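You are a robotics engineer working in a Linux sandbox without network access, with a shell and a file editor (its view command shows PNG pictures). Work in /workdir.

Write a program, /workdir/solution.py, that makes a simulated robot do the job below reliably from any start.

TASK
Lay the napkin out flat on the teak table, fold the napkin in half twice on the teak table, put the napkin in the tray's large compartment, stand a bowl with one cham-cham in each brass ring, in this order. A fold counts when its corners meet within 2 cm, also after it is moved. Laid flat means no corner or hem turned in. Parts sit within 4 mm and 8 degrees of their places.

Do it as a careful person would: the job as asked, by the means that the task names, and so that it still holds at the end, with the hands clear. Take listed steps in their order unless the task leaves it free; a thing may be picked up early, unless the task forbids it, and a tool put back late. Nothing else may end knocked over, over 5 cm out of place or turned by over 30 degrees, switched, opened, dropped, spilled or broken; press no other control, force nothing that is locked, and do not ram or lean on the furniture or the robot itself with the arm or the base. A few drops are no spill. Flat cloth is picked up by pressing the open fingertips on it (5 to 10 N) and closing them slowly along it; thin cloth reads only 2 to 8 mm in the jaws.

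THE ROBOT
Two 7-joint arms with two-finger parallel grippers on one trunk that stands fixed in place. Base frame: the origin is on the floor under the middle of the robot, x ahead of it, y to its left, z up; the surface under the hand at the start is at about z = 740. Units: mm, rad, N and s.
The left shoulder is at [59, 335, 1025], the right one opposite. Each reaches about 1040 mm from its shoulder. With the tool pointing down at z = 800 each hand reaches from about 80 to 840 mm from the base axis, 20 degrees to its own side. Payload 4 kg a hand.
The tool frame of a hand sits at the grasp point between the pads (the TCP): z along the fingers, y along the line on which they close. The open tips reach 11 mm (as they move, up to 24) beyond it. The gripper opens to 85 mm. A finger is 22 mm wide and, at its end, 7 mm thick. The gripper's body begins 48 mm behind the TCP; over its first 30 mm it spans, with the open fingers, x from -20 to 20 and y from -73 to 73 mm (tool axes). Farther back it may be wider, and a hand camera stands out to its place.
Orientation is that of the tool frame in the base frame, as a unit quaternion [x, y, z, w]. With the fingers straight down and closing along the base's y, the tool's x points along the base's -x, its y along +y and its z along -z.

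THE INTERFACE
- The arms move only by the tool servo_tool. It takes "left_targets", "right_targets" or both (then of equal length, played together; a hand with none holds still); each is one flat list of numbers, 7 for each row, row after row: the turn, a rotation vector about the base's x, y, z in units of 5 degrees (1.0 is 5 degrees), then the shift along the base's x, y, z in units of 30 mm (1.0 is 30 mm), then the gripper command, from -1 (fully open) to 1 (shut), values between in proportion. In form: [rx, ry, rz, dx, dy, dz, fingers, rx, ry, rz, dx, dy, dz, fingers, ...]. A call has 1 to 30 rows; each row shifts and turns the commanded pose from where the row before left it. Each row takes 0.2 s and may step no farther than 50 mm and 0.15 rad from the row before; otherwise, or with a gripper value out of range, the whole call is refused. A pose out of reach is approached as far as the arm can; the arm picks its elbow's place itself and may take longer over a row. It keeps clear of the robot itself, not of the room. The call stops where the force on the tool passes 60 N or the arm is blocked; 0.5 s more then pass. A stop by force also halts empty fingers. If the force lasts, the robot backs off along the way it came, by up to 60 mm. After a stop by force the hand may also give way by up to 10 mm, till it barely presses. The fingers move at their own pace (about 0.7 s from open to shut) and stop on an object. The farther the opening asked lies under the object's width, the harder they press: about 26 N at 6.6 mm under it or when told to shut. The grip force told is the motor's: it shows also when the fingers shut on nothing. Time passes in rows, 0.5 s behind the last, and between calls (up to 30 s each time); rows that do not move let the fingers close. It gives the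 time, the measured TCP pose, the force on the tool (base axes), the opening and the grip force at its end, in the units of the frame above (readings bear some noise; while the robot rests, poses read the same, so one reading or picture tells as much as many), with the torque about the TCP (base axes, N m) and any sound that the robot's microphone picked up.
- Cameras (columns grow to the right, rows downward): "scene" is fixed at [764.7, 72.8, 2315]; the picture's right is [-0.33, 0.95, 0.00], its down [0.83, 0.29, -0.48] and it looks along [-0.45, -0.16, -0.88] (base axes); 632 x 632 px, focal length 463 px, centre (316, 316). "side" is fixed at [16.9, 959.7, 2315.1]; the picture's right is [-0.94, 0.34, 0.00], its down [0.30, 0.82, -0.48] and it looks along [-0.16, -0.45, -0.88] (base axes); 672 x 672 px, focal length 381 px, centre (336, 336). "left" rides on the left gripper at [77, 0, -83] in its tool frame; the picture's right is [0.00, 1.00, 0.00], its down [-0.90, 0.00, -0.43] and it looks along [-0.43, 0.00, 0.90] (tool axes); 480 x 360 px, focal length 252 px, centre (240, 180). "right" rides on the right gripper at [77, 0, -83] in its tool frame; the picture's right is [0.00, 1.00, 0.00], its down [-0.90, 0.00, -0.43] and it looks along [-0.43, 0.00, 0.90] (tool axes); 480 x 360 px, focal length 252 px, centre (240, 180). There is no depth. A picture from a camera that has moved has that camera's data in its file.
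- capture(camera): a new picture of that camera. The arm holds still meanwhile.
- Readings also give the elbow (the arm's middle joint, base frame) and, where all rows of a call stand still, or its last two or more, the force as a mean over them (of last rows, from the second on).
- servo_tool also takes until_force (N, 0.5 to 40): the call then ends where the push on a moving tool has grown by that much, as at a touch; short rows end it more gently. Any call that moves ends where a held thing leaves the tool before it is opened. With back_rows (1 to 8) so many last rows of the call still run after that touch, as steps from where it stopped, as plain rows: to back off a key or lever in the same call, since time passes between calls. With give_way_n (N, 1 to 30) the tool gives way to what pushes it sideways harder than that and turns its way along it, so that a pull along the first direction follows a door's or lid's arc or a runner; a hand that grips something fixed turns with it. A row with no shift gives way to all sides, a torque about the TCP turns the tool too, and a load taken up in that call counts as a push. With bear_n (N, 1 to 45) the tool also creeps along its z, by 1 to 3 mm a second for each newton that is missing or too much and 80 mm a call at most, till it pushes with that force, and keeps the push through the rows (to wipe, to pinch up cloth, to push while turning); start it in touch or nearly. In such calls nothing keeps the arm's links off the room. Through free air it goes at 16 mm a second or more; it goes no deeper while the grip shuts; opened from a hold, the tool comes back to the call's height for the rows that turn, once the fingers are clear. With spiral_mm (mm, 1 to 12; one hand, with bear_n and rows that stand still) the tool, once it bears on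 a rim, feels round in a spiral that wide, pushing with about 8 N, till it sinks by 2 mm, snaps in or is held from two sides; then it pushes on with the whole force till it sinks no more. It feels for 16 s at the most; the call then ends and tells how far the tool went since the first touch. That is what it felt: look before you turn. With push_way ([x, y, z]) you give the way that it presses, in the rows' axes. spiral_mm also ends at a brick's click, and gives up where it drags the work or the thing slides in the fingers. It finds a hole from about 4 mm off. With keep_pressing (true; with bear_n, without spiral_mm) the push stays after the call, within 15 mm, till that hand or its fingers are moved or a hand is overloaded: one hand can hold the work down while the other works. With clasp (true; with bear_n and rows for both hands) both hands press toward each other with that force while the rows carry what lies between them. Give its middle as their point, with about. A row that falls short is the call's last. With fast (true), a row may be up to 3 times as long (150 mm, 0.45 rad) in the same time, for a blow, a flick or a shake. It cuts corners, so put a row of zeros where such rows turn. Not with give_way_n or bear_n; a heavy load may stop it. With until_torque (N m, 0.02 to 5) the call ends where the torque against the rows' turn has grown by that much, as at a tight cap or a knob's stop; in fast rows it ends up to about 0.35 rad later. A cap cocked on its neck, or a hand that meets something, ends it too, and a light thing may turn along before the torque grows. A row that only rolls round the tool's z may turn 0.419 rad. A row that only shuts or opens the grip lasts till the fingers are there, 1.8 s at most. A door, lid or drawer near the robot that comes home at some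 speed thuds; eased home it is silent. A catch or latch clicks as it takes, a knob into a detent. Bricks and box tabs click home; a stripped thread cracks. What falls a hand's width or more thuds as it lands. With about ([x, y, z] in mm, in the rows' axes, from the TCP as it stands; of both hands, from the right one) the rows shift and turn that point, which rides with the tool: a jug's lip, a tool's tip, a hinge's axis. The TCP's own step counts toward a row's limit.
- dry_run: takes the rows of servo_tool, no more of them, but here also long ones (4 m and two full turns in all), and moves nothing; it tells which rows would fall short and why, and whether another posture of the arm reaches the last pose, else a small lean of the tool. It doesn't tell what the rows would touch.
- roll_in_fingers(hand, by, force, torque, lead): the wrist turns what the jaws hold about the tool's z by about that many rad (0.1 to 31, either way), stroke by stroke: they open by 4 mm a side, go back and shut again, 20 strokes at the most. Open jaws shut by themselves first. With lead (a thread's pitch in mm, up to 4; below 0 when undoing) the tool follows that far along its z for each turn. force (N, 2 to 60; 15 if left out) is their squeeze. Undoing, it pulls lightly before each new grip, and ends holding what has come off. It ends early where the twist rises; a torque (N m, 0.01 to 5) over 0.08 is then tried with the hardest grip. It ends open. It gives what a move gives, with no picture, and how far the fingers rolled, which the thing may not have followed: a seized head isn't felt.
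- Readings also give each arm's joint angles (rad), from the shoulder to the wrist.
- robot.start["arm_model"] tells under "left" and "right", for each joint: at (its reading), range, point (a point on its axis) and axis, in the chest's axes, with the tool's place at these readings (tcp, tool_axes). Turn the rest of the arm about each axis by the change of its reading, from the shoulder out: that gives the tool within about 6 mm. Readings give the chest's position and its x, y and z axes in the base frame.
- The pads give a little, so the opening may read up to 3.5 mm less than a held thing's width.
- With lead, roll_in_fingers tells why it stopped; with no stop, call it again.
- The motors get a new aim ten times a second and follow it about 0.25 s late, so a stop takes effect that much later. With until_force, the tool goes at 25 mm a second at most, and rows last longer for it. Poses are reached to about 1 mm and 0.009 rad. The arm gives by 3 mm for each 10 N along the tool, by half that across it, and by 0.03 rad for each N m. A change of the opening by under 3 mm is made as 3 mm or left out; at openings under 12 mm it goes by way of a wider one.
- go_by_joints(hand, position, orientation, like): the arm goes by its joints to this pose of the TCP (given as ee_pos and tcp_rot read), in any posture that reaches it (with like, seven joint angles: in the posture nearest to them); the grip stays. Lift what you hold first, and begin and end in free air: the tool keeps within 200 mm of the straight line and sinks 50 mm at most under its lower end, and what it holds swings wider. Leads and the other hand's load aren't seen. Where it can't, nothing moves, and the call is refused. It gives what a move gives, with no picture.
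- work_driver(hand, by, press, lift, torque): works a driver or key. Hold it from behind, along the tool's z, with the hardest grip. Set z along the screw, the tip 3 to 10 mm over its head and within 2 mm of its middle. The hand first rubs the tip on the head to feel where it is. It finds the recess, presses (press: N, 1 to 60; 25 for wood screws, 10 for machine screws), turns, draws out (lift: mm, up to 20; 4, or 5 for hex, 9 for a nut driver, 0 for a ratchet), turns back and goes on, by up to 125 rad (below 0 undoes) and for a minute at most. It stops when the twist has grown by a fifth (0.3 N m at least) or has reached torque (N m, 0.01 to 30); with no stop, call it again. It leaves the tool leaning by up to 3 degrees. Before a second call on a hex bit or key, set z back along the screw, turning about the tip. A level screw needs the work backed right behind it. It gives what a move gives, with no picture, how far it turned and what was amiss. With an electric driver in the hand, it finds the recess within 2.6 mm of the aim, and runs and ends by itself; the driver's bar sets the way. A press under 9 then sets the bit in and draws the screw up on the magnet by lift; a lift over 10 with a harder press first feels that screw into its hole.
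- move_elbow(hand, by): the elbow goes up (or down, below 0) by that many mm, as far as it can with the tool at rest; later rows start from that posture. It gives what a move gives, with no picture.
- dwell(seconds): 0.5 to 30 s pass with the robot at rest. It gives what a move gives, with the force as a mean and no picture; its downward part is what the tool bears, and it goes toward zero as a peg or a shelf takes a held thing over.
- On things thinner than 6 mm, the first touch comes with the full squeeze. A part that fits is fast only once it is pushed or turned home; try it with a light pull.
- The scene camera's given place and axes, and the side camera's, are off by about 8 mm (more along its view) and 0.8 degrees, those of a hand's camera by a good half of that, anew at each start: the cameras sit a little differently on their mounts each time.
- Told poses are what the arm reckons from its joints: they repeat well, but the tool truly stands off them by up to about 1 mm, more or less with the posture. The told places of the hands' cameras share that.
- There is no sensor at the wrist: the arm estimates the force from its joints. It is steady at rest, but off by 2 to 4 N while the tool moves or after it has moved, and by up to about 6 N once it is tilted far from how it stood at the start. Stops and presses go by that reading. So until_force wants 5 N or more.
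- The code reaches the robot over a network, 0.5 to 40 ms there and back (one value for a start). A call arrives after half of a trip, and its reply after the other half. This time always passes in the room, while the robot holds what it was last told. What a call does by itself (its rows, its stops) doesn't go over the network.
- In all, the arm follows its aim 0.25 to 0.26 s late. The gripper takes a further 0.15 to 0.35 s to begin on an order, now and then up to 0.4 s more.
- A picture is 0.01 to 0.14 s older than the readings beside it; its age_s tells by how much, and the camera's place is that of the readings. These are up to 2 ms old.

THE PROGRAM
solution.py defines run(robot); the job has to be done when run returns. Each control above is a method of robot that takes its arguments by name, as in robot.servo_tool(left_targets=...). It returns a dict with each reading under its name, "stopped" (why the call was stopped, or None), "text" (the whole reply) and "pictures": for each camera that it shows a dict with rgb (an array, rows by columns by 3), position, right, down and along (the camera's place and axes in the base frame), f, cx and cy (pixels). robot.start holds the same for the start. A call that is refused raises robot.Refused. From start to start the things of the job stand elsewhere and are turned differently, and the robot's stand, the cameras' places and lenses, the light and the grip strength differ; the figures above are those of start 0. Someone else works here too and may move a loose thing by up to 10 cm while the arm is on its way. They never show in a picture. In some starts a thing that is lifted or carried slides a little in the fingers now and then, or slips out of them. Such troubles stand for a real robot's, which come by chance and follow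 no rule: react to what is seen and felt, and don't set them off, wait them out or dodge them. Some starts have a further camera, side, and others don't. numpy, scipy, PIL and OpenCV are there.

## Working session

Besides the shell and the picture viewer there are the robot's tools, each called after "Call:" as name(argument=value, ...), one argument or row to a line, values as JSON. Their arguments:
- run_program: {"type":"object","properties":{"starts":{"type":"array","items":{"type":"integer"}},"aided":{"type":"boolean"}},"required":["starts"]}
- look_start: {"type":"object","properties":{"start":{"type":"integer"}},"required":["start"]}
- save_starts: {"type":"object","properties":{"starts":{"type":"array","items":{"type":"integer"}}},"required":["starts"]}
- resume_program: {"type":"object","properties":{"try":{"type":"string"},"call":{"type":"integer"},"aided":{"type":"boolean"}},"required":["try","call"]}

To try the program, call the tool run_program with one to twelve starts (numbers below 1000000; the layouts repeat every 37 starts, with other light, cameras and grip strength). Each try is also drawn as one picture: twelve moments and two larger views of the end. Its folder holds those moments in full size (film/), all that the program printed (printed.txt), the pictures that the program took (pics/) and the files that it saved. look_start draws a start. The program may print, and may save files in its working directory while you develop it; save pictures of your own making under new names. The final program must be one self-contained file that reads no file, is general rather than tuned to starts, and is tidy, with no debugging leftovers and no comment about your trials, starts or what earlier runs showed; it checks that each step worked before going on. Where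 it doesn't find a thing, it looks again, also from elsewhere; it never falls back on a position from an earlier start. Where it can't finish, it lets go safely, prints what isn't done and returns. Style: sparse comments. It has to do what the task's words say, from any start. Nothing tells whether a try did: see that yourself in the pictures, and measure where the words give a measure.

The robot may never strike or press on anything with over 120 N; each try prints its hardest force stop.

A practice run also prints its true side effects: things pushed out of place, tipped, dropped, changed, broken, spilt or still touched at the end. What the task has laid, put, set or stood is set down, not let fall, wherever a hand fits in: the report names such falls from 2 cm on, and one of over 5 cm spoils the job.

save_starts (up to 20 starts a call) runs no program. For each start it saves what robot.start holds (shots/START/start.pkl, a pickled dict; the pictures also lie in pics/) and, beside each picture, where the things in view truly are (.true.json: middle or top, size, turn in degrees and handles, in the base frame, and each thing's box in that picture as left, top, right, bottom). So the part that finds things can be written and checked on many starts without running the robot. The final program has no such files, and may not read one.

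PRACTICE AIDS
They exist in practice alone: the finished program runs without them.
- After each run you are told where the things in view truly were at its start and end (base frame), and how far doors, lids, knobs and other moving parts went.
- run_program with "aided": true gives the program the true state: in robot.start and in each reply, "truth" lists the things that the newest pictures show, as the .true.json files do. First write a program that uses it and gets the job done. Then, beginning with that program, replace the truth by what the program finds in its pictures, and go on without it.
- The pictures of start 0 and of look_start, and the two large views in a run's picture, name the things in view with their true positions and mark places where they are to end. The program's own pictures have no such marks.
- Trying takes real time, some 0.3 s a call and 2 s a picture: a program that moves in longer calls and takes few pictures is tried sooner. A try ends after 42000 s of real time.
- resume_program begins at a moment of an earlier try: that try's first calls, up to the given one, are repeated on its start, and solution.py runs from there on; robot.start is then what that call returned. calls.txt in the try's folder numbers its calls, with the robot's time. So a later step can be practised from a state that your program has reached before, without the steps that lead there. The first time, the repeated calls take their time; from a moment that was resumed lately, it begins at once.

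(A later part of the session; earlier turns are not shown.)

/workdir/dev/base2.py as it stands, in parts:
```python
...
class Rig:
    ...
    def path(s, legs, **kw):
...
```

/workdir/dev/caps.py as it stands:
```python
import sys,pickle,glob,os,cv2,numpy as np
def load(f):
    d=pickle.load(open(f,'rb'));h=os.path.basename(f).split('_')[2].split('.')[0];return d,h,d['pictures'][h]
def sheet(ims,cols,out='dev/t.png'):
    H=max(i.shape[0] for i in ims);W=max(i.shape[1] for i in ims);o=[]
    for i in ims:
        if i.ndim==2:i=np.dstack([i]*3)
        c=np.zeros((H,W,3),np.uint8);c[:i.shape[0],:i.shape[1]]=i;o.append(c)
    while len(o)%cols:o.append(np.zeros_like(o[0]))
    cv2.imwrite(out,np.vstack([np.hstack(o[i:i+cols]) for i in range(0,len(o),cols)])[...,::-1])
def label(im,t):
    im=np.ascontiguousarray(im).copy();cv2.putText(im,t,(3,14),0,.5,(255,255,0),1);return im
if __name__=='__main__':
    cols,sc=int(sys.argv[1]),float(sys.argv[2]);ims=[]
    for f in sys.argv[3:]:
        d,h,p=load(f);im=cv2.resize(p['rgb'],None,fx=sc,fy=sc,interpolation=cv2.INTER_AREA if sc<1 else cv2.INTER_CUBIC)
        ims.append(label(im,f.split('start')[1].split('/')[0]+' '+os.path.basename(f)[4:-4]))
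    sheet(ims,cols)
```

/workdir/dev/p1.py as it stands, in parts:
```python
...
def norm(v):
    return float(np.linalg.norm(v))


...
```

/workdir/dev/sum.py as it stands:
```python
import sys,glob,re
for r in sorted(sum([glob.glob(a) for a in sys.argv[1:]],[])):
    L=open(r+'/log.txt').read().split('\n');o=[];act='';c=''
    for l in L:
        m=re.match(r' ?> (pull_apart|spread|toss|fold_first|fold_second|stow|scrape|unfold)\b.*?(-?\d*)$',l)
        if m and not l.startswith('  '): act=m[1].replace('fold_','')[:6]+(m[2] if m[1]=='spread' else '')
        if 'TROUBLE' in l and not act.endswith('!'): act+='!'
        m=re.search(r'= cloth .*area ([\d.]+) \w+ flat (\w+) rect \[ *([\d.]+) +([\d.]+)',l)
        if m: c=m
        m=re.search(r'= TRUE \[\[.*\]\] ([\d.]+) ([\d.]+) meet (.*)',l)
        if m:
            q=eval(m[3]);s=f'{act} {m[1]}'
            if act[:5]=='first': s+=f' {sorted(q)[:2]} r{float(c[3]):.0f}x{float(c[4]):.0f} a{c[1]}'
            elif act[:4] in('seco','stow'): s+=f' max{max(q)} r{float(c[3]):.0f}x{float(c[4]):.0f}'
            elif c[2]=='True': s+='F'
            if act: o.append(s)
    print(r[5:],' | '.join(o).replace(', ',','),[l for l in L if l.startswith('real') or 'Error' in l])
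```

Call:
run_program(
  starts=[556,557,558,561,562,564,566,567,580,582,584,585],
  aided=true,
)

```text
start 556: the program ran to its end; ended at 474 s after 334 calls; force stops 0; side effects: none; picture: runs/058_start556/film.png
truly, at the start (base frame, mm): napkin middle [558.0, -28.0, 768.0], its own corners [[661.0, -33.0, 741.0], [591.0, 54.0, 741.0], [510.0, 58.0, 741.0], [485.0, -127.0, 741.0]], 23% lying open; teak table top [683.0, 8.0, 740.0], turned 90.0 degrees; tray's large compartment top [634.0, -300.0, 744.0], turned 90.0 degrees; steel katori bowl middle [475.0, 394.0, 754.0], turned 109.0 degrees; coconut cham-cham middle [708.0, 294.0, 755.0], turned -160.0 degrees; steel katori bowl middle [500.0, 271.0, 754.0], turned -52.0 degrees; coconut cham-cham middle [726.0, 243.0, 755.0], turned -160.0 degrees; teal tray middle [583.0, -300.0, 749.0], turned -90.0 degrees; sweets plate middle [717.0, 268.0, 748.0], turned 110.0 degrees
truly, at the end (base frame, mm): napkin middle [586.0, 6.0, 742.0], its own corners [[748.0, -147.0, 741.0], [723.0, 136.0, 741.0], [432.0, 160.0, 741.0], [436.0, -152.0, 741.0]], 97% lying open; teak table top [683.0, 8.0, 740.0], turned 90.0 degrees; tray's large compartment top [634.0, -300.0, 744.0], turned 90.0 degrees; steel katori bowl middle [484.0, -348.0, 759.0], turned 113.0 degrees; coconut cham-cham middle [501.0, 271.0, 754.0], turned -162.0 degrees; steel katori bowl middle [500.0, 271.0, 754.0], turned -52.0 degrees; coconut cham-cham middle [484.0, -347.0, 759.0], turned -148.0 degrees; large brass crown middle [605.0, 605.0, 747.0], turned -90.0 degrees; burner body middle [605.0, 725.0, 754.0], turned -90.0 degrees
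Trying again: enough
Not done: the napkin is not folded twice and in the tray
Trying again: a bowl does not sit in its ring
Trying again: a bowl cannot be found
Trying again: a bowl cannot be found
Trying again: a bowl cannot be found
Trying again: a bowl cannot be found
Trying again: a bowl cannot be found
Trying again: a bowl cannot be found
Trying again: a bowl cannot be found
Not done: the bowls are not in the rings with a cham-cham each

start 557: the program ran to its end; ended at 434 s after 252 calls; force stops 0; side effects: none; picture: runs/058_start557/film.png
truly, at the start (base frame, mm): napkin middle [533.0, -120.0, 766.0], its own corners [[630.0, -144.0, 741.0], [563.0, -73.0, 741.0], [528.0, -30.0, 741.0], [452.0, -220.0, 741.0]], 25% lying open; teak table top [583.0, -142.0, 740.0], turned 90.0 degrees; tray's large compartment top [534.0, -450.0, 744.0], turned 90.0 degrees; steel katori bowl middle [398.0, 240.0, 754.0], turned 144.0 degrees; coconut cham-cham middle [613.0, 137.0, 755.0], turned 157.0 degrees; steel katori bowl middle [408.0, 67.0, 754.0], turned 107.0 degrees; coconut cham-cham middle [592.0, 86.0, 755.0], turned 157.0 degrees; sweets plate middle [602.0, 111.0, 748.0], turned 67.0 degrees; teal tray middle [483.0, -450.0, 749.0], turned -90.0 degrees; chrome bezel middle [615.0, 422.0, 743.0], turned -90.0 degrees; large brass crown middle [505.0, 455.0, 747.0], turned -90.0 degrees; stove knob middle [705.0, 425.0, 751.0], turned -55.0 degrees
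truly, at the end (base frame, mm): napkin middle [523.0, -446.0, 749.0], its own corners [[576.0, -358.0, 748.0], [576.0, -358.0, 747.0], [573.0, -360.0, 746.0], [615.0, -387.0, 745.0]], 28% lying open; teak table top [583.0, -142.0, 740.0], turned 90.0 degrees; tray's large compartment top [534.0, -450.0, 744.0], turned 90.0 degrees; steel katori bowl middle [381.0, -500.0, 758.0], turned 144.0 degrees; coconut cham-cham middle [382.0, -400.0, 758.0], turned 157.0 degrees; steel katori bowl middle [381.0, -400.0, 758.0], turned 108.0 degrees; coconut cham-cham middle [383.0, -499.0, 758.0], turned 156.0 degrees; burner body middle [505.0, 575.0, 754.0], turned -90.0 degrees; teal tray middle [483.0, -450.0, 749.0], turned -90.0 degrees; large brass crown middle [505.0, 455.0, 747.0], turned -90.0 degrees; table stove middle [585.0, 760.0, 775.0], turned -90.0 degrees
Trying again: the napkin does not lie as it should
Not done: the napkin is not folded twice and in the tray

start 558: the program ran to its end; ended at 249 s after 151 calls; force stops 0; side effects: none; picture: runs/058_start558/film.png
truly, at the start (base frame, mm): napkin middle [395.0, 90.0, 767.0], its own corners [[482.0, 33.0, 741.0], [439.0, 132.0, 742.0], [392.0, 205.0, 741.0], [290.0, 13.0, 741.0]], 26% lying open; teak table top [483.0, 8.0, 740.0], turned 90.0 degrees; tray's large compartment top [434.0, -300.0, 744.0], turned 90.0 degrees; steel katori bowl middle [268.0, 448.0, 754.0], turned 66.0 degrees; coconut cham-cham middle [455.0, 315.0, 755.0], turned -176.0 degrees; steel katori bowl middle [279.0, 324.0, 754.0], turned 40.0 degrees; coconut cham-cham middle [460.0, 260.0, 755.0], turned -176.0 degrees; sweets plate middle [457.0, 288.0, 748.0], turned 94.0 degrees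; teal tray middle [383.0, -300.0, 749.0], turned -90.0 degrees; chrome bezel middle [515.0, 572.0, 743.0], turned -90.0 degrees; large brass crown middle [405.0, 605.0, 747.0], turned -90.0 degrees; stove knob middle [605.0, 575.0, 751.0], turned -55.0 degrees
truly, at the end (base frame, mm): napkin middle [388.0, -48.0, 745.0], its own corners [[409.0, 50.0, 741.0], [383.0, 48.0, 743.0], [372.0, 63.0, 741.0], [379.0, 56.0, 741.0]], 27% lying open; teak table top [483.0, 8.0, 740.0], turned 90.0 degrees; tray's large compartment top [434.0, -300.0, 744.0], turned 90.0 degrees; steel katori bowl middle [279.0, -350.0, 758.0], turned 67.0 degrees; coconut cham-cham middle [280.0, -350.0, 758.0], turned -173.0 degrees; steel katori bowl middle [279.0, -249.0, 758.0], turned 39.0 degrees; coconut cham-cham middle [280.0, -248.0, 758.0], turned -164.0 degrees; large brass crown middle [405.0, 605.0, 747.0], turned -90.0 degrees; burner body middle [405.0, 725.0, 754.0], turned -90.0 degrees; chrome bezel middle [515.0, 572.0, 743.0], turned -90.0 degrees; blue spill dish middle [552.0, 700.0, 747.0], turned -90.0 degrees; stove knob middle [605.0, 575.0, 751.0], turned -55.0 degrees; table stove middle [485.0, 910.0, 775.0], turned -90.0 degrees; teal tray middle [383.0, -300.0, 749.0], turned -90.0 degrees
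Trying again: the napkin does not lie as it should
Not done: the napkin is not folded twice and in the tray

start 561: the program ran to its end; ended at 360 s after 228 calls; force stops 0; side effects: none; picture: runs/058_start561/film.png
truly, at the start (base frame, mm): napkin middle [579.0, -140.0, 762.0], its own corners [[669.0, -194.0, 741.0], [622.0, -101.0, 741.0], [579.0, -38.0, 741.0], [483.0, -230.0, 741.0]], 28% lying open; teak table top [633.0, -142.0, 740.0], turned 90.0 degrees; tray's large compartment top [584.0, -450.0, 744.0], turned 90.0 degrees; steel katori bowl middle [438.0, 217.0, 754.0], turned 112.0 degrees; coconut cham-cham middle [629.0, 178.0, 755.0], turned 150.0 degrees; steel katori bowl middle [406.0, 80.0, 754.0], turned -24.0 degrees; coconut cham-cham middle [601.0, 130.0, 755.0], turned 150.0 degrees; sweets plate middle [615.0, 154.0, 748.0], turned 60.0 degrees; teal tray middle [533.0, -450.0, 749.0], turned -90.0 degrees; large brass crown middle [555.0, 455.0, 747.0], turned -90.0 degrees; chrome bezel middle [665.0, 422.0, 743.0], turned -90.0 degrees; stove knob middle [755.0, 425.0, 751.0], turned -55.0 degrees
truly, at the end (base frame, mm): napkin middle [534.0, -155.0, 741.0], its own corners [[693.0, -312.0, 741.0], [674.0, -18.0, 741.0], [375.0, 4.0, 742.0], [375.0, -311.0, 742.0]], 98% lying open; teak table top [633.0, -142.0, 740.0], turned 90.0 degrees; tray's large compartment top [584.0, -450.0, 744.0], turned 90.0 degrees; steel katori bowl middle [430.0, -499.0, 758.0], turned 112.0 degrees; coconut cham-cham middle [431.0, -499.0, 758.0], turned 150.0 degrees; steel katori bowl middle [432.0, -400.0, 758.0], turned -24.0 degrees; coconut cham-cham middle [432.0, -400.0, 758.0], turned 150.0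 degrees; burner body middle [555.0, 575.0, 754.0], turned -90.0 degrees; teal tray middle [533.0, -450.0, 749.0], turned -90.0 degrees; large brass crown middle [555.0, 455.0, 747.0], turned -90.0 degrees; table stove middle [635.0, 760.0, 775.0], turned -90.0 degrees
Trying again: enough
Not done: the napkin is not folded twice and in the tray
Trying again: the cham-cham is not in the bowl

start 562: the program ran to its end; ended at 272 s after 167 calls; force stops 0; side effects: none; picture: runs/058_start562/film.png
truly, at the start (base frame, mm): napkin middle [377.0, -29.0, 766.0], its own corners [[459.0, -96.0, 741.0], [426.0, 4.0, 741.0], [397.0, 89.0, 746.0], [271.0, -101.0, 741.0]], 27% lying open; teak table top [483.0, 8.0, 740.0], turned 90.0 degrees; tray's large compartment top [434.0, -300.0, 744.0], turned 90.0 degrees; steel katori bowl middle [255.0, 422.0, 754.0], turned -137.0 degrees; coconut cham-cham middle [427.0, 290.0, 755.0], turned 157.0 degrees; steel katori bowl middle [242.0, 170.0, 754.0], turned 152.0 degrees; coconut cham-cham middle [405.0, 239.0, 755.0], turned 157.0 degrees; sweets plate middle [416.0, 265.0, 748.0], turned 67.0 degrees; chrome bezel middle [515.0, 572.0, 743.0], turned -90.0 degrees; stove knob middle [605.0, 575.0, 751.0], turned -55.0 degrees; teal tray middle [383.0, -300.0, 749.0], turned -90.0 degrees; large brass crown middle [405.0, 605.0, 747.0], turned -90.0 degrees; blue spill dish middle [552.0, 700.0, 747.0], turned -90.0 degrees
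truly, at the end (base frame, mm): napkin middle [393.0, -48.0, 744.0], its own corners [[408.0, 50.0, 741.0], [418.0, 51.0, 743.0], [383.0, 67.0, 741.0], [377.0, 56.0, 741.0]], 29% lying open; teak table top [483.0, 8.0, 740.0], turned 90.0 degrees; tray's large compartment top [434.0, -300.0, 744.0], turned 90.0 degrees; steel katori bowl middle [279.0, -350.0, 758.0], turned -106.0 degrees; coconut cham-cham middle [279.0, -247.0, 758.0], turned -145.0 degrees; steel katori bowl middle [279.0, -249.0, 758.0], turned -148.0 degrees; coconut cham-cham middle [279.0, -349.0, 758.0], turned -172.0 degrees; large brass crown middle [405.0, 605.0, 747.0], turned -90.0 degrees; burner body middle [405.0, 725.0, 754.0], turned -90.0 degrees; chrome bezel middle [515.0, 572.0, 743.0], turned -90.0 degrees; blue spill dish middle [552.0, 700.0, 747.0], turned -90.0 degrees; stove knob middle [605.0, 575.0, 751.0], turned -55.0 degrees; table stove middle [485.0, 910.0, 775.0], turned -90.0 degrees; teal tray middle [383.0, -300.0, 749.0], turned -90.0 degrees
Trying again: the napkin does not lie as it should
Not done: the napkin is not folded twice and in the tray

start 564: the program ran to its end; ended at 307 s after 184 calls; force stops 0; side effects: none; picture: runs/058_start564/film.png
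truly, at the start (base frame, mm): napkin middle [389.0, 10.0, 764.0], its own corners [[458.0, -56.0, 741.0], [462.0, 50.0, 741.0], [422.0, 112.0, 741.0], [275.0, -48.0, 741.0]], 23% lying open; teak table top [483.0, 58.0, 740.0], turned 90.0 degrees; tray's large compartment top [434.0, -250.0, 744.0], turned 90.0 degrees; steel katori bowl middle [376.0, 472.0, 754.0], turned 4.0 degrees; coconut cham-cham middle [560.0, 372.0, 755.0], turned 142.0 degrees; steel katori bowl middle [298.0, 350.0, 754.0], turned 105.0 degrees; coconut cham-cham middle [527.0, 328.0, 755.0], turned 142.0 degrees; sweets plate middle [543.0, 350.0, 748.0], turned 52.0 degrees; chrome bezel middle [515.0, 622.0, 743.0], turned -90.0 degrees; stove knob middle [605.0, 625.0, 751.0], turned -55.0 degrees; teal tray middle [383.0, -250.0, 749.0], turned -90.0 degrees; large brass crown middle [405.0, 655.0, 747.0], turned -90.0 degrees; blue spill dish middle [552.0, 750.0, 747.0], turned -90.0 degrees; burner body middle [405.0, 775.0, 754.0], turned -90.0 degrees
truly, at the end (base frame, mm): napkin middle [432.0, -247.0, 748.0], its own corners [[507.0, -170.0, 745.0], [501.0, -182.0, 745.0], [529.0, -198.0, 750.0], [503.0, -169.0, 746.0]], 27% lying open; tray's large compartment top [434.0, -250.0, 744.0], turned 90.0 degrees; steel katori bowl middle [281.0, -301.0, 758.0], turned 4.0 degrees; coconut cham-cham middle [280.0, -198.0, 758.0], turned -167.0 degrees; steel katori bowl middle [279.0, -199.0, 758.0], turned 154.0 degrees; coconut cham-cham middle [282.0, -301.0, 758.0], turned 145.0 degrees; large brass crown middle [405.0, 655.0, 747.0], turned -90.0 degrees; burner body middle [405.0, 775.0, 754.0], turned -90.0 degrees; chrome bezel middle [515.0, 622.0, 743.0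], turned -90.0 degrees; blue spill dish middle [552.0, 750.0, 747.0], turned -90.0 degrees; stove knob middle [605.0, 625.0, 751.0], turned -55.0 degrees
Trying again: the napkin does not lie as it should
Not done: the napkin is not folded twice and in the tray

start 566: the program ran to its end; ended at 306 s after 198 calls; force stops 0; side effects: none; picture: runs/058_start566/film.png
truly, at the start (base frame, mm): napkin middle [628.0, -113.0, 765.0], its own corners [[734.0, -132.0, 741.0], [714.0, -39.0, 741.0], [588.0, -21.0, 742.0], [547.0, -219.0, 741.0]], 29% lying open; teak table top [683.0, -92.0, 740.0], turned 90.0 degrees; tray's large compartment top [634.0, -400.0, 744.0], turned 90.0 degrees; steel katori bowl middle [517.0, 344.0, 754.0], turned -40.0 degrees; coconut cham-cham middle [727.0, 206.0, 755.0], turned -154.0 degrees; steel katori bowl middle [482.0, 144.0, 754.0], turned -150.0 degrees; coconut cham-cham middle [751.0, 156.0, 755.0], turned -154.0 degrees; teal tray middle [583.0, -400.0, 749.0], turned -90.0 degrees
truly, at the end (base frame, mm): napkin middle [624.0, -389.0, 748.0], its own corners [[688.0, -316.0, 745.0], [693.0, -318.0, 750.0], [682.0, -290.0, 762.0], [672.0, -302.0, 746.0]], 28% lying open; teak table top [683.0, -92.0, 740.0], turned 90.0 degrees; tray's large compartment top [634.0, -400.0, 744.0], turned 90.0 degrees; steel katori bowl middle [481.0, -450.0, 758.0], turned -36.0 degrees; coconut cham-cham middle [483.0, -350.0, 758.0], turned -156.0 degrees; steel katori bowl middle [481.0, -350.0, 758.0], turned -150.0 degrees; coconut cham-cham middle [481.0, -450.0, 758.0], turned -155.0 degrees; burner body middle [605.0, 625.0, 754.0], turned -90.0 degrees; large brass crown middle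 [605.0, 505.0, 747.0], turned -90.0 degrees
Trying again: the napkin does not lie as it should
Not done: the napkin is not folded twice and in the tray
Trying again: stopped in row 3 (left hand): the held thing left the tool; the commanded pose is now the measured one

start 567: the program ran to its end; ended at 360 s after 212 calls; force stops 0; side effects: none; picture: runs/058_start567/film.png
truly, at the start (base frame, mm): napkin middle [480.0, -114.0, 764.0], its own corners [[577.0, -136.0, 741.0], [578.0, -47.0, 741.0], [461.0, -14.0, 741.0], [393.0, -220.0, 741.0]], 27% lying open; teak table top [583.0, -92.0, 740.0], turned 90.0 degrees; tray's large compartment top [534.0, -400.0, 744.0], turned 90.0 degrees; steel katori bowl middle [325.0, 313.0, 754.0], turned -145.0 degrees; coconut cham-cham middle [592.0, 118.0, 755.0], turned -164.0 degrees; steel katori bowl middle [423.0, 110.0, 754.0], turned -120.0 degrees; coconut cham-cham middle [607.0, 65.0, 755.0], turned -164.0 degrees; teal tray middle [483.0, -400.0, 749.0], turned -90.0 degrees; sweets plate middle [600.0, 91.0, 748.0], turned 106.0 degrees; chrome bezel middle [615.0, 472.0, 743.0], turned -90.0 degrees; large brass crown middle [505.0, 505.0, 747.0], turned -90.0 degrees; stove knob middle [705.0, 475.0, 751.0], turned -55.0 degrees
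truly, at the end (base frame, mm): napkin middle [540.0, -408.0, 750.0], its own corners [[609.0, -333.0, 749.0], [602.0, -334.0, 747.0], [620.0, -334.0, 746.0], [597.0, -332.0, 750.0]], 26% lying open; teak table top [583.0, -92.0, 740.0], turned 90.0 degrees; tray's large compartment top [534.0, -400.0, 744.0], turned 90.0 degrees; steel katori bowl middle [381.0, -450.0, 758.0], turned -145.0 degrees; coconut cham-cham middle [383.0, -452.0, 758.0], turned -162.0 degrees; steel katori bowl middle [381.0, -350.0, 758.0], turned -119.0 degrees; coconut cham-cham middle [382.0, -351.0, 758.0], turned -167.0 degrees; burner body middle [505.0, 625.0, 754.0], turned -90.0 degrees; large brass crown middle [505.0, 505.0, 747.0], turned -90.0 degrees; teal tray middle [483.0, -400.0, 749.0], turned -90.0 degrees; table stove middle [585.0, 810.0, 775.0], turned -90.0 degrees

start 580: the program ran to its end; ended at 396 s after 230 calls; force stops 0; side effects: none; picture: runs/058_start580/film.png
truly, at the start (base frame, mm): napkin middle [337.0, -46.0, 763.0], its own corners [[424.0, -115.0, 741.0], [403.0, -17.0, 741.0], [369.0, 60.0, 741.0], [213.0, -90.0, 741.0]], 27% lying open; teak table top [483.0, -42.0, 740.0], turned 90.0 degrees; tray's large compartment top [434.0, -350.0, 744.0], turned 90.0 degrees; steel katori bowl middle [318.0, 373.0, 754.0], turned 28.0 degrees; coconut cham-cham middle [537.0, 253.0, 755.0], turned -162.0 degrees; steel katori bowl middle [315.0, 255.0, 754.0], turned -178.0 degrees; coconut cham-cham middle [554.0, 200.0, 755.0], turned -162.0 degrees; sweets plate middle [546.0, 227.0, 748.0], turned 108.0 degrees; teal tray middle [383.0, -350.0, 749.0], turned -90.0 degrees
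truly, at the end (base frame, mm): napkin middle [439.0, -348.0, 747.0], its own corners [[534.0, -300.0, 745.0], [512.0, -265.0, 746.0], [509.0, -266.0, 745.0], [509.0, -271.0, 745.0]], 29% lying open; teak table top [483.0, -42.0, 740.0], turned 90.0 degrees; tray's large compartment top [434.0, -350.0, 744.0], turned 90.0 degrees; steel katori bowl middle [280.0, -399.0, 758.0], turned 73.0 degrees; coconut cham-cham middle [281.0, -398.0, 758.0], turned -108.0 degrees; steel katori bowl middle [279.0, -299.0, 758.0], turned 177.0 degrees; coconut cham-cham middle [280.0, -299.0, 758.0], turned -166.0 degrees; burner body middle [405.0, 675.0, 754.0], turned -90.0 degrees; large brass crown middle [405.0, 555.0, 747.0], turned -90.0 degrees; chrome bezel middle [515.0, 522.0, 743.0], turned -90.0 degrees; blue spill dish middle [552.0, 650.0, 747.0], turned -90.0 degrees; table stove middle [485.0, 860.0, 775.0], turned -90.0 degrees; teal tray middle [383.0, -350.0, 749.0], turned -90.0 degrees; stove knob middle [605.0, 525.0, 751.0], turned -55.0 degrees

start 582: the program ran to its end; ended at 320 s after 185 calls; force stops 0; side effects: none; picture: runs/058_start582/film.png
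truly, at the start (base frame, mm): napkin middle [466.0, -237.0, 766.0], its own corners [[572.0, -250.0, 741.0], [508.0, -166.0, 741.0], [426.0, -141.0, 742.0], [405.0, -351.0, 741.0]], 29% lying open; teak table top [533.0, -242.0, 740.0], turned 90.0 degrees; tray's large compartment top [484.0, -550.0, 744.0], turned 90.0 degrees; steel katori bowl middle [390.0, 132.0, 754.0], turned -50.0 degrees; coconut cham-cham middle [573.0, 38.0, 755.0], turned 169.0 degrees; steel katori bowl middle [392.0, -1.0, 754.0], turned -174.0 degrees; coconut cham-cham middle [562.0, -16.0, 755.0], turned 169.0 degrees; teal tray middle [433.0, -550.0, 749.0], turned -90.0 degrees; sweets plate middle [567.0, 11.0, 748.0], turned 79.0 degrees; chrome bezel middle [565.0, 322.0, 743.0], turned -90.0 degrees
truly, at the end (base frame, mm): napkin middle [477.0, -539.0, 751.0], its own corners [[541.0, -469.0, 745.0], [567.0, -485.0, 746.0], [557.0, -450.0, 745.0], [506.0, -488.0, 746.0]], 28% lying open; teak table top [533.0, -242.0, 740.0], turned 90.0 degrees; tray's large compartment top [484.0, -550.0, 744.0], turned 90.0 degrees; steel katori bowl middle [331.0, -600.0, 758.0], turned -50.0 degrees; coconut cham-cham middle [333.0, -500.0, 758.0], turned 170.0 degrees; steel katori bowl middle [331.0, -500.0, 758.0], turned -170.0 degrees; coconut cham-cham middle [332.0, -600.0, 758.0], turned 169.0 degrees; teal tray middle [433.0, -550.0, 749.0], turned -90.0 degrees; table stove middle [535.0, 660.0, 775.0], turned -90.0 degrees; burner body middle [455.0, 475.0, 754.0], turned -90.0 degrees; large brass crown middle [455.0, 355.0, 747.0], turned -90.0 degrees
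Trying again: stopped in row 7 (left hand): the held thing left the tool; the commanded pose is now the measured one

start 584: the program ran to its end; ended at 284 s after 179 calls; force stops 0; side effects: none; picture: runs/058_start584/film.png
truly, at the start (base frame, mm): napkin middle [588.0, -24.0, 764.0], its own corners [[684.0, -61.0, 741.0], [679.0, 46.0, 741.0], [564.0, 89.0, 741.0], [511.0, -129.0, 741.0]], 32% lying open; teak table top [683.0, 8.0, 740.0], turned 90.0 degrees; tray's large compartment top [634.0, -300.0, 744.0], turned 90.0 degrees; steel katori bowl middle [459.0, 372.0, 754.0], turned 80.0 degrees; coconut cham-cham middle [648.0, 347.0, 755.0], turned -158.0 degrees; steel katori bowl middle [452.0, 191.0, 754.0], turned -47.0 degrees; coconut cham-cham middle [669.0, 296.0, 755.0], turned -158.0 degrees; teal tray middle [583.0, -300.0, 749.0], turned -90.0 degrees; sweets plate middle [659.0, 321.0, 748.0], turned 112.0 degrees
truly, at the end (base frame, mm): napkin middle [632.0, -293.0, 747.0], its own corners [[704.0, -221.0, 745.0], [705.0, -219.0, 749.0], [705.0, -212.0, 746.0], [698.0, -219.0, 745.0]], 26% lying open; teak table top [683.0, 8.0, 740.0], turned 90.0 degrees; tray's large compartment top [634.0, -301.0, 744.0], turned 91.0 degrees; steel katori bowl middle [482.0, -353.0, 758.0], turned 81.0 degrees; coconut cham-cham middle [483.0, -352.0, 758.0], turned -155.0 degrees; steel katori bowl middle [480.0, -253.0, 758.0], turned -44.0 degrees; coconut cham-cham middle [482.0, -252.0, 758.0], turned -153.0 degrees; large brass crown middle [605.0, 605.0, 747.0], turned -90.0 degrees; burner body middle [605.0, 725.0, 754.0], turned -90.0 degrees

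start 585: the program ran to its end; ended at 308 s after 196 calls; force stops 0; side effects: none; picture: runs/058_start585/film.png
truly, at the start (base frame, mm): napkin middle [558.0, -102.0, 766.0], its own corners [[633.0, -180.0, 741.0], [635.0, -70.0, 741.0], [579.0, -7.0, 741.0], [438.0, -149.0, 741.0]], 27% lying open; teak table top [683.0, -92.0, 740.0], turned 90.0 degrees; tray's large compartment top [634.0, -400.0, 744.0], turned 90.0 degrees; steel katori bowl middle [554.0, 305.0, 754.0], turned 81.0 degrees; coconut cham-cham middle [672.0, 129.0, 755.0], turned -147.0 degrees; steel katori bowl middle [478.0, 102.0, 754.0], turned 159.0 degrees; coconut cham-cham middle [702.0, 83.0, 755.0], turned -147.0 degrees; teal tray middle [583.0, -400.0, 749.0], turned -90.0 degrees; sweets plate middle [687.0, 106.0, 748.0], turned 123.0 degrees
truly, at the end (base frame, mm): napkin middle [630.0, -393.0, 747.0], its own corners [[705.0, -323.0, 745.0], [706.0, -323.0, 750.0], [707.0, -315.0, 745.0], [691.0, -313.0, 745.0]], 26% lying open; teak table top [683.0, -92.0, 740.0], turned 90.0 degrees; tray's large compartment top [634.0, -400.0, 744.0], turned 90.0 degrees; steel katori bowl middle [481.0, -450.0, 758.0], turned 82.0 degrees; coconut cham-cham middle [479.0, -349.0, 758.0], turned -144.0 degrees; steel katori bowl middle [479.0, -350.0, 758.0], turned 159.0 degrees; coconut cham-cham middle [481.0, -450.0, 758.0], turned -142.0 degrees; burner body middle [605.0, 625.0, 754.0], turned -90.0 degrees; large brass crown middle [605.0, 505.0, 747.0], turned -90.0 degrees
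```

```bash
cd /workdir; python3 dev/sum.py 'runs/058*'
```

```text
058_start556 pull_a 0.34 | pull_a 0.44 | spread0 0.91 | spread0 0.99 | spread90 0.97 | spread-90 0.97 ['real 2690']
058_start557 pull_a 0.36 | spread0 0.87 | spread-90 0.83 | spread0 0.98 | spread0 0.97 | spread-90 0.98F | first 0.51 [9,15] r162x319 a0.523 | second 0.25 max44 r165x170 | stow 0.28 max50 r159x187 ['real 3407']
058_start558 pull_a 0.4 | spread0 0.97F | first 0.49 [5,8] r163x319 a0.523 | second 0.27 max39 r162x177 ['real 1704']
058_start561 pull_a 0.38 | spread0 0.98 | spread0 0.99 | spread90 0.98 | spread-90 0.97 | spread0 0.98 ['real 2540']
058_start562 pull_a 0.39 | spread0 1.0F | first 0.5 [8,14] r164x328 a0.533 | second 0.29 max41 r168x186 ['real 1732']
058_start564 pull_a 0.29 | spread-90 0.95 | spread0 0.97F | first 0.5 [7,8] r164x319 a0.524 | second 0.27 max24 r164x172 | stow 0.27 max39 r172x185 ['real 2203']
058_start566 pull_a 0.47 | spread0 0.98F | first 0.51 [9,11] r163x326 a0.528 | second 0.28 max29 r166x170 | stow 0.28 max32 r176x180 ['real 2020']
058_start567 pull_a 0.34 | spread-90 0.86 | spread0 0.97 | spread0 0.97F | first 0.49 [10,12] r166x323 a0.524 | second 0.27 max24 r162x171 | stow 0.26 max23 r155x174 ['real 2754']
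058_start580 pull_a 0.32 | spread0 0.79 | spread0 0.8 | spread90 0.78 | spread0 0.96F | first 0.5 [5,9] r163x324 a0.527 | second 0.27 max31 r164x170 | stow 0.29 max42 r176x182 ['real 3271']
058_start582 pull_a 0.42 | spread0 0.97F | first 0.5 [9,13] r162x324 a0.524 | second 0.25 max66 r160x172 | stow 0.28 max64 r172x185 ['real 1860']
058_start584 pull_a 0.45 | spread0 0.98F | first 0.49 [8,8] r163x319 a0.521 | second 0.26 max16 r162x164 | stow 0.26 max9 r159x168 ['real 1978']
058_start585 pull_a 0.4 | spread0 0.98F | first 0.51 [9,10] r164x324 a0.527 | second 0.27 max22 r164x169 | stow 0.26 max19 r164x169 ['real 1968']
```

```bash
cd /workdir; cat dev/cl.py; for s in 557 558 562 564 566 567 580 582 584 585; do echo $s; grep -A400 '> fold_second' runs/058_start$s/log.txt | grep -m2 -E '= TRUE \[\[' ; grep -B3 '> fold_second' runs/058_start$s/log.txt | grep 'TRUE \[\['; done
```

```text
import sys,glob,pickle,cv2,numpy as np
sys.path.insert(0,'/workdir/dev')
from caps import sheet,label
cols,size=int(sys.argv[1]),int(sys.argv[2]);ims=[]
for r in sys.argv[3:]:
    fs=sorted(glob.glob(r+'/cloth_*.pkl')) if not r.endswith('.pkl') else [r]
    row=[]
    for f in fs[:cols] if not r.endswith('.pkl') else fs:
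        d=pickle.load(open(f,'rb'));im=d['rgb'].astype('f');im=np.ascontiguousarray((255*np.clip(im/np.percentile(im,99),0,1)**.8).astype('u1'))
        px=lambda p:tuple(int(round(v)) for v in (np.array(p[:2])-d['origin'])[::-1])
        for p,s,t in d['corners']:
            cv2.circle(im,px(p),4,(0,255,0) if s>.85 and t>.5 else (255,255,0),-1)
            cv2.putText(im,f'{s*100:.0f}/{t*100:.0f}',px(p+[-8,-25]),0,.55,(0,0,0),3);cv2.putText(im,f'{s*100:.0f}/{t*100:.0f}',px(p+[-8,-25]),0,.55,(255,255,255),1)
        if d['truth']:
            for q in d['truth'][0]['own_corners']: cv2.circle(im,px(q),8,(255,0,255),2)
        im=im[40:-40,40:-40]
        row.append(label(cv2.resize(im,(size,size),interpolation=cv2.INTER_AREA),f.split('start')[1].split('/')[0]+' '+f[-6:-4]+' '+d['after']+(' %.2f'%d['truth'][0]['lies_open'] if d['truth'] else '')))
    ims+=row+([np.zeros((size,size,3),'u1')]*(cols-len(row)) if not r.endswith('.pkl') else [])
sheet(ims,cols)
557
= TRUE [[417, -103, 741], [419, -105, 741], [449, -126, 741], [461, -102, 741]] 0.25 769.0 meet [3, 37, 27, 44, 39, 42]
= TRUE [[576, -358, 748], [576, -358, 747], [573, -360, 746], [615, -387, 745]] 0.28 764.0 meet [1, 4, 50, 49, 4, 49]
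= TRUE [[503, 3, 741], [514, -309, 741], [522, -312, 741], [518, 0, 741]] 0.51 756.0 meet [312, 9, 312, 15, 316, 309]
558
= TRUE [[409, 50, 741], [383, 48, 743], [372, 63, 741], [379, 56, 741]] 0.27 771.0 meet [26, 19, 10, 31, 39, 9]
= TRUE [[488, -163, 741], [479, 148, 742], [477, 156, 741], [483, -162, 741]] 0.49 756.0 meet [311, 8, 318, 5, 319, 310]
562
= TRUE [[408, 50, 741], [418, 51, 743], [383, 67, 741], [377, 56, 741]] 0.29 766.0 meet [10, 39, 13, 32, 30, 41]
= TRUE [[493, -158, 741], [466, 152, 742], [462, 165, 741], [488, -152, 741]] 0.5 757.0 meet [311, 14, 318, 8, 324, 305]
564
= TRUE [[423, 98, 741], [425, 82, 741], [436, 103, 745], [417, 97, 743]] 0.27 775.0 meet [16, 24, 20, 6, 14, 17]
= TRUE [[507, -170, 745], [501, -182, 745], [529, -198, 750], [503, -169, 746]] 0.27 771.0 meet [13, 33, 39, 4, 36, 13]
= TRUE [[483, -116, 741], [485, -110, 744], [489, 202, 745], [484, 197, 741]] 0.5 756.0 meet [7, 312, 8, 313, 318, 307]
566
= TRUE [[534, -66, 741], [522, -53, 745], [516, -43, 741], [512, -62, 741]] 0.28 761.0 meet [18, 12, 19, 22, 29, 14]
= TRUE [[688, -316, 745], [693, -318, 750], [682, -290, 762], [671, -302, 746]] 0.28 769.0 meet [7, 32, 23, 22, 32, 27]
= TRUE [[607, -265, 742], [595, 47, 743], [592, 57, 741], [599, -260, 741]] 0.51 756.0 meet [312, 11, 317, 9, 322, 307]
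567
= TRUE [[469, -62, 741], [475, -77, 741], [483, -59, 741], [460, -64, 741]] 0.27 782.0 meet [16, 20, 24, 9, 14, 20]
= TRUE [[609, -333, 749], [602, -334, 747], [620, -334, 746], [597, -332, 750]] 0.26 782.0 meet [7, 18, 23, 12, 11, 6]
= TRUE [[507, -283, 741], [511, -272, 741], [524, 40, 741], [517, 33, 741]] 0.49 756.0 meet [12, 312, 10, 316, 323, 305]
580
= TRUE [[411, 7, 742], [397, 10, 742], [397, 6, 741], [419, -12, 741]] 0.27 765.0 meet [14, 4, 28, 21, 14, 31]
= TRUE [[534, -300, 745], [512, -265, 746], [509, -266, 745], [510, -271, 745]] 0.29 764.0 meet [41, 3, 5, 38, 42, 6]
= TRUE [[490, 96, 741], [487, 92, 741], [469, -224, 741], [477, -220, 744]] 0.5 759.0 meet [5, 317, 9, 316, 321, 312]
582
= TRUE [[409, -216, 741], [428, -200, 743], [416, -189, 741], [398, -252, 742]] 0.25 769.0 meet [25, 16, 66, 38, 28, 60]
= TRUE [[541, -469, 745], [567, -485, 746], [557, -450, 745], [506, -488, 746]] 0.28 771.0 meet [31, 36, 64, 40, 25, 61]
= TRUE [[586, -415, 741], [576, -103, 742], [571, -91, 741], [583, -406, 741]] 0.5 756.0 meet [312, 13, 315, 9, 324, 303]
584
= TRUE [[530, 43, 741], [528, 49, 745], [520, 55, 741], [521, 44, 741]] 0.26 769.0 meet [7, 11, 11, 9, 16, 9]
= TRUE [[704, -221, 745], [705, -219, 749], [705, -212, 746], [698, -218, 745]] 0.26 761.0 meet [5, 8, 9, 7, 9, 8]
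= TRUE [[607, -180, 741], [603, 133, 743], [601, 140, 741], [603, -173, 741]] 0.49 756.0 meet [313, 8, 313, 8, 320, 306]
585
= TRUE [[540, -52, 741], [543, -48, 744], [535, -41, 741], [521, -50, 741]] 0.27 762.0 meet [6, 11, 17, 19, 12, 22]
= TRUE [[705, -323, 745], [706, -323, 750], [707, -315, 745], [691, -313, 745]] 0.26 761.0 meet [5, 9, 16, 17, 8, 19]
= TRUE [[613, -273, 741], [594, 38, 743], [593, 47, 741], [603, -271, 741]] 0.51 755.0 meet [312, 9, 318, 10, 321, 309]
```

```bash
cd /workdir; cat > dev/f2.py <<'E'
import sys,glob,pickle,cv2,numpy as np
sys.path.insert(0,'/workdir/dev')
from caps import sheet,label
# f2.py cols size what runs... : crops round the napkin after the step named what (regex)
import re
cols,size,what=int(sys.argv[1]),int(sys.argv[2]),sys.argv[3];ims=[]
for r in sorted(sum([glob.glob(a) for a in sys.argv[4:]],[])):
    for f in sorted(glob.glob(r+'/cloth_*.pkl')):
        d=pickle.load(open(f,'rb'))
        if not re.search(what,d['after']): continue
        im=d['rgb'].astype('f');im=np.ascontiguousarray((255*np.clip(im/np.percentile(im,99),0,1)**.9).astype('u1'))
        lo,hi=d['outline'].min(0),d['outline'].max(0);c=(lo+hi)/2-d['origin'];h=max(135,(hi-lo).max()/2+12);k=size/(2*h)
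        im=cv2.warpAffine(im,np.array([[k,0,size/2-k*c[1]],[0,k,size/2-k*c[0]]]),(size,size),flags=cv2.INTER_CUBIC)
        px=lambda p:tuple(int(round(v)) for v in ((np.array(p[:2])-d['origin']-c)*k+size/2)[::-1])
        m=''
        if d['truth']:
            q=np.array(d['truth'][0]['own_corners'])
            for i,p in enumerate(q): cv2.circle(im,px(p),3,[(255,0,0),(0,200,0),(0,0,255),(255,0,255)][i],-1)
            m=' %d'%max(np.linalg.norm(a-b) for a in q for b in q)
        ims.append(label(im,f.split('/')[1].replace('_start','/')+' '+d['after'][-12:]+m))
sheet(ims,cols)
E
python3 dev/f2.py 5 380 'second' 'runs/058*'
```

```text
(no output)
```

View /workdir/dev/t.png

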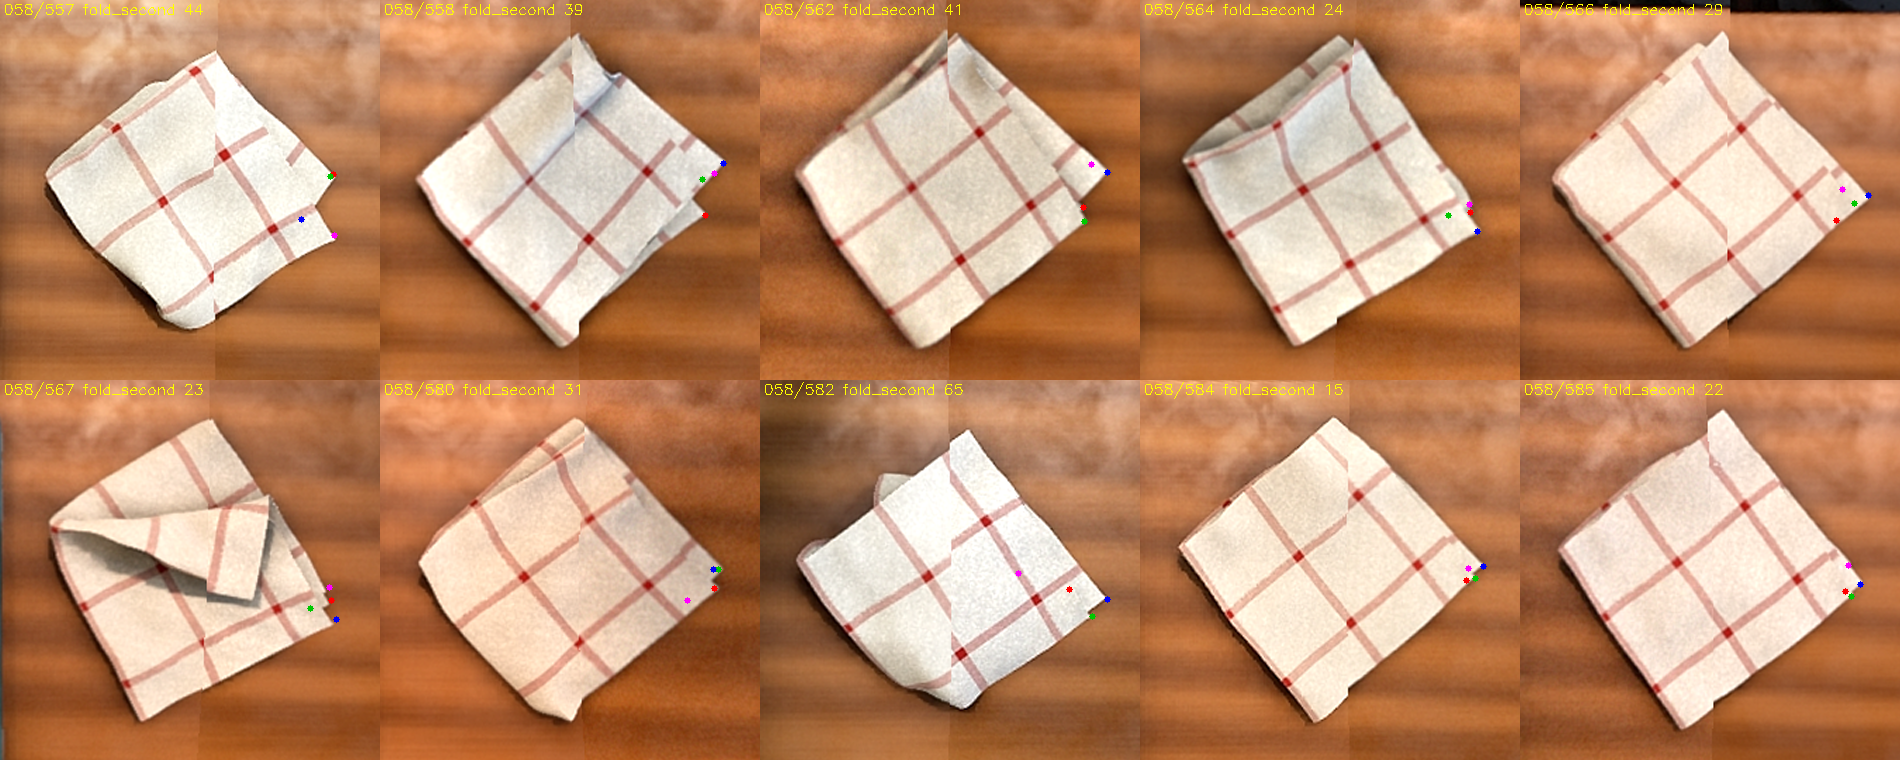

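```bash
cd /workdir; for s in 557 558 562 564 567 580 582 566 584 585; do echo "== $s"; awk '/> fold_second/{f=1} f&&/> look_at_napkin/{exit} f' runs/058_start$s/log.txt | grep -v -E 'cap_|> fold_s' | sed -e 's/array//g' -e 's/  */ /g' -e 's/servo//' | tail -n +2 | cut -c1-110 | grep -v -E '^ ?#[0-9]+ +[0-9.]+ l .* r ' | awk 'NR==1||NR==2||NR>6'; done 2>&1 | head -120
```

```text
== 557
 > centred right [ 385.8 -158.2 745.5 -179.6 22. 0.1 46. ]
 = [ 385.8 -161.2 745.5 -179.6 22. 0.1 46. ]
 #149  272.6 r [ 376.7 -161.2 772.8] F[-0.3 0.8 -1.3] w2.3/22.5 
 #150  273.5 r [ 376.5 -161.6 790.3] F[ 0.2 0.6 -1. ] w2.3/23.3 
 #151  280.0 r [ 438.9 -124.8 914.9] F[1.7 2.2 0.1] w2.3/22.5 
 #152  283.4 r [ 438.4 -272. 780.5] F[ 1.8 1.9 -0.3] w2.7/23.1 
 #153  285.7 r [ 439.1 -315.3 828.6] F[ 1.3 1.4 -0.9] w23.5/0.1 
== 558
 > centred right [ 353. -6.5 745.5 -178.9 22. 0.4 46. ]
 = [ 352.9 -1.5 745.5 -178.9 22. 0.4 46. ]
 #60  113.0 r [343.5 -2.2 771.9] F[1.1 2.1 1.3] w2.7/9.5 
 #61  113.9 r [343.3 -1.7 788.8] F[0.4 2.1 0. ] w2.7/9.3 
 #62  120.5 r [407.3 8.5 905. ] F[1.4 0.1 1.1] w2.7/9.4 
 #63  123.6 r [ 407.7 -124.6 780.7] F[-0.8 0.2 0.9] w2.7/10.0 
 #64  126.0 r [ 407.8 -167.1 828.3] F[-0.5 -0.8 1.6] w23.9/0.1 
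== 562
 > centred right [ 349.1 -7.5 745.5 -175.9 21.9 1.6 46. ]
 = [ 348.9 -4.3 745.5 -175.9 21.9 1.6 46. ]
 #73  139.1 r [340.3 -3.4 767. ] F[0.3 1. 5.7] w6.9/4.8 
 #74  140.2 r [340.3 -3.4 767. ] F[0.2 1.1 5.6] w6.9/5.0 
 #75  141.3 r [340.3 -3.4 767. ] F[0.1 1. 5.6] w6.9/4.8 
 #76  142.7 r [339.8 -4.8 772.9] F[ 0.7 1.8 -1.4] w2.4/31.6 
 #77  143.6 r [339.9 -4.8 790.1] F[-0.8 -0.4 -1. ] w2.4/31.9 
 #78  150.2 r [407.9 8.2 905. ] F[ 0.3 1.1 -1.3] w2.4/32.0 
 #79  153.3 r [ 407.6 -124.1 781.6] F[-0.1 1.7 -2.4] w2.4/31.6 
 #80  155.7 r [ 408.1 -167.7 828.4] F[-0.3 0.3 -2.3] w24.3/0.0 
== 564
 > centred left [357.7 43.7 745.5 179.1 22. -0.4 46. ]
 = [357.7 45.2 745.5 179.1 22. -0.4 46. ]
 #74  143.4 l [349.4 45.1 767.8] F[-0.8 2.6 6.7] w6.4/5.9 
 #75  144.6 l [349.4 45.1 767.8] F[-0.9 2.6 6.6] w6.4/6.1 
 #76  145.7 l [349.4 45.1 767.8] F[-0.7 2.7 6.7] w6.4/6.2 
 #77  147.1 l [348.6 45.1 773.8] F[ 0.4 2.8 -0.3] w2.4/35.5 
 #78  148.0 l [348.4 45.5 790.5] F[0.8 1.4 0.3] w2.4/34.8 
 #79  154.5 l [408.8 74.2 915.2] F[-1. 1.2 -0.8] w2.4/35.1 
 #80  157.8 l [407.7 -73.4 780.4] F[0.1 2.1 0. ] w2.4/34.4 
 #81  160.1 l [ 408.3 -116.5 828.2] F[ 0.2 -0.1 -2.6] w24.4/0.0 
== 567
 > centred right [ 390.3 -118.6 745.5 -182.9 22. -1.1 46. ]
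 = [ 390.5 -115.3 745.5 -182.9 22. -1.1 46. ]
 #105  197.3 r [ 381.8 -114.5 772.3] F[ 0.1 -0.6 -1.2] w2.3/37.9 
 #106  198.2 r [ 381.9 -114.8 789.2] F[-0.6 -0.1 -2.7] w2.3/38.4 
 #107  204.7 r [443.2 -78.1 915.5] F[-0.2 0.5 -1.4] w2.3/38.4 
 #108  208.1 r [ 443.6 -225. 780.5] F[-0.7 0.3 0.4] w2.3/38.2 
 #109  210.4 r [ 443.8 -268. 828.4] F[ 0.7 -1.7 -0.6] w24.6/0.1 
== 580
 > centred right [ 352.9 -58. 745.5 -181.1 22. -0.4 46. ]
 = [ 352.8 -63.4 745.5 -181.1 22. -0.4 46. ]
 #124  231.2 r [343.6 -63.4 772.6] F[ 1.9 -0.3 -3.3] w2.4/33.3 
 #125  232.2 r [344.4 -63.6 789.9] F[ 0.9 0.1 -3.7] w2.4/33.3 
 #126  238.7 r [408.6 -27.2 915.2] F[ 2.8 -0.2 -1.9] w2.4/32.8 
 #127  242.0 r [ 408.3 -174.8 780.3] F[ 2.2 -2.9 -2.4] w2.4/32.5 
 #128  244.3 r [ 408.1 -218. 827.3] F[ 2.4 -0.9 -0.8] w24.3/0.1 
== 582
 > centred right [ 452.2 -258.8 745.5 -178.5 22. 0.6 46. ]
 = [ 452.1 -252.5 745.5 -178.5 22. 0.6 46. ]
 #57  107.0 r [ 443.2 -252.3 773. ] F[-2. 0.7 1.8] w1.9/43.6 
 #58  108.0 r [ 442.4 -252.6 790.1] F[ 0. -0.6 1.9] w1.9/43.6 
 #59  114.5 r [ 407.9 -214.8 926.6] F[-0.8 1. -0.2] w1.9/43.7 
 #60  118.1 r [ 408. -376.3 780.9] F[-1.6 1.3 0.1] w1.9/44.0 
 #61  120.4 r [ 408. -419.5 827.8] F[-0.9 0.3 -1. ] w24.0/0.0 
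== 566
 > centred right [ 471.1 -109.1 746.6 -179.9 28. 0.1 46. ]
 = [ 471.1 -103.6 746.6 -179.9 28. 0.1 46. ]
 #56  96.0 r [ 461.1 -102.9 767. ] F[-0.8 -3. 7.9] w3.7/37.2 
 #57  97.1 r [ 461.1 -102.9 767. ] F[-0.7 -3.3 8.2] w3.7/36.8 
 #58  98.2 r [ 461.1 -102.9 767. ] F[-0.7 -3.4 8.1] w3.7/36.8 
 #59  99.1 r [ 460.1 -103.5 772.5] F[ 0.3 -2.6 0. ] w2.1/31.1 
 #60  100.1 r [ 460.2 -103.2 789.4] F[ 1.1 -2.6 1.1] w2.1/31.0 
 #61  106.6 r [527.1 -94.9 904.1] F[-1.8 0.6 0.6] w2.1/31.3 
 #62  109.7 r [ 526.9 -228.4 780.3] F[-0.9 0.5 0.2] w2.1/31.5 
 #63  112.1 r [ 527.1 -271.7 826.8] F[-1. -0.2 -0.5] w23.9/0.1 
== 584
 > centred left [474.7 -22. 746.6 180.5 28. 0.2 46. ]
 = [474.7 -17. 746.6 180.5 28. 0.2 46. ]
 #57  104.2 l [464.2 -17.9 766.6] F[1.1 0.2 7.7] w5.6/5.1 
 #58  105.3 l [464.2 -17.9 766.6] F[1. 0.3 7.8] w5.6/5.0 
 #59  106.5 l [464.2 -17.9 766.6] F[1. 0.3 7.7] w5.6/5.2 
 #60  107.9 l [463.5 -17.3 772. ] F[1.9 0.9 0.8] w2.4/31.7 
 #61  108.8 l [463.9 -17.9 788.6] F[0.5 0.5 1.4] w2.4/31.5 
 #62  115.4 l [527.3 21.9 914.8] F[0.4 0.5 0.4] w2.4/31.7 
 #63  118.7 l [ 527.1 -124.7 780.5] F[ 0.2 -0.7 0.7] w2.8/31.6 
 #64  121.1 l [ 525.8 -166.1 828.7] F[ 1.2 -1.2 0.3] w23.6/0.1 
== 585
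 > centred right [ 474.3 -116.9 746.6 -176.7 28. 1.6 46. ]
 = [ 474.1 -113.4 746.6 -176.7 28. 1.6 46. ]
 #64  115.2 r [ 463.2 -114.1 772. ] F[ 0.1 -0.2 -1.8] w2.4/33.7 
 #65  116.1 r [ 463.5 -113.8 789.3] F[-0.6 0.2 -0.9] w2.4/33.6 
 #66  122.7 r [530. -77. 915.4] F[-0.9 -0.6 0.6] w2.4/34.0 
 #67  126.0 r [ 530.2 -224. 780.2] F[-0.3 0.9 1.5] w2.4/33.0 
 #68  128.3 r [ 529.6 -266.6 826.6] F[-1.2 0.1 0.2] w24.4/0.0 
```

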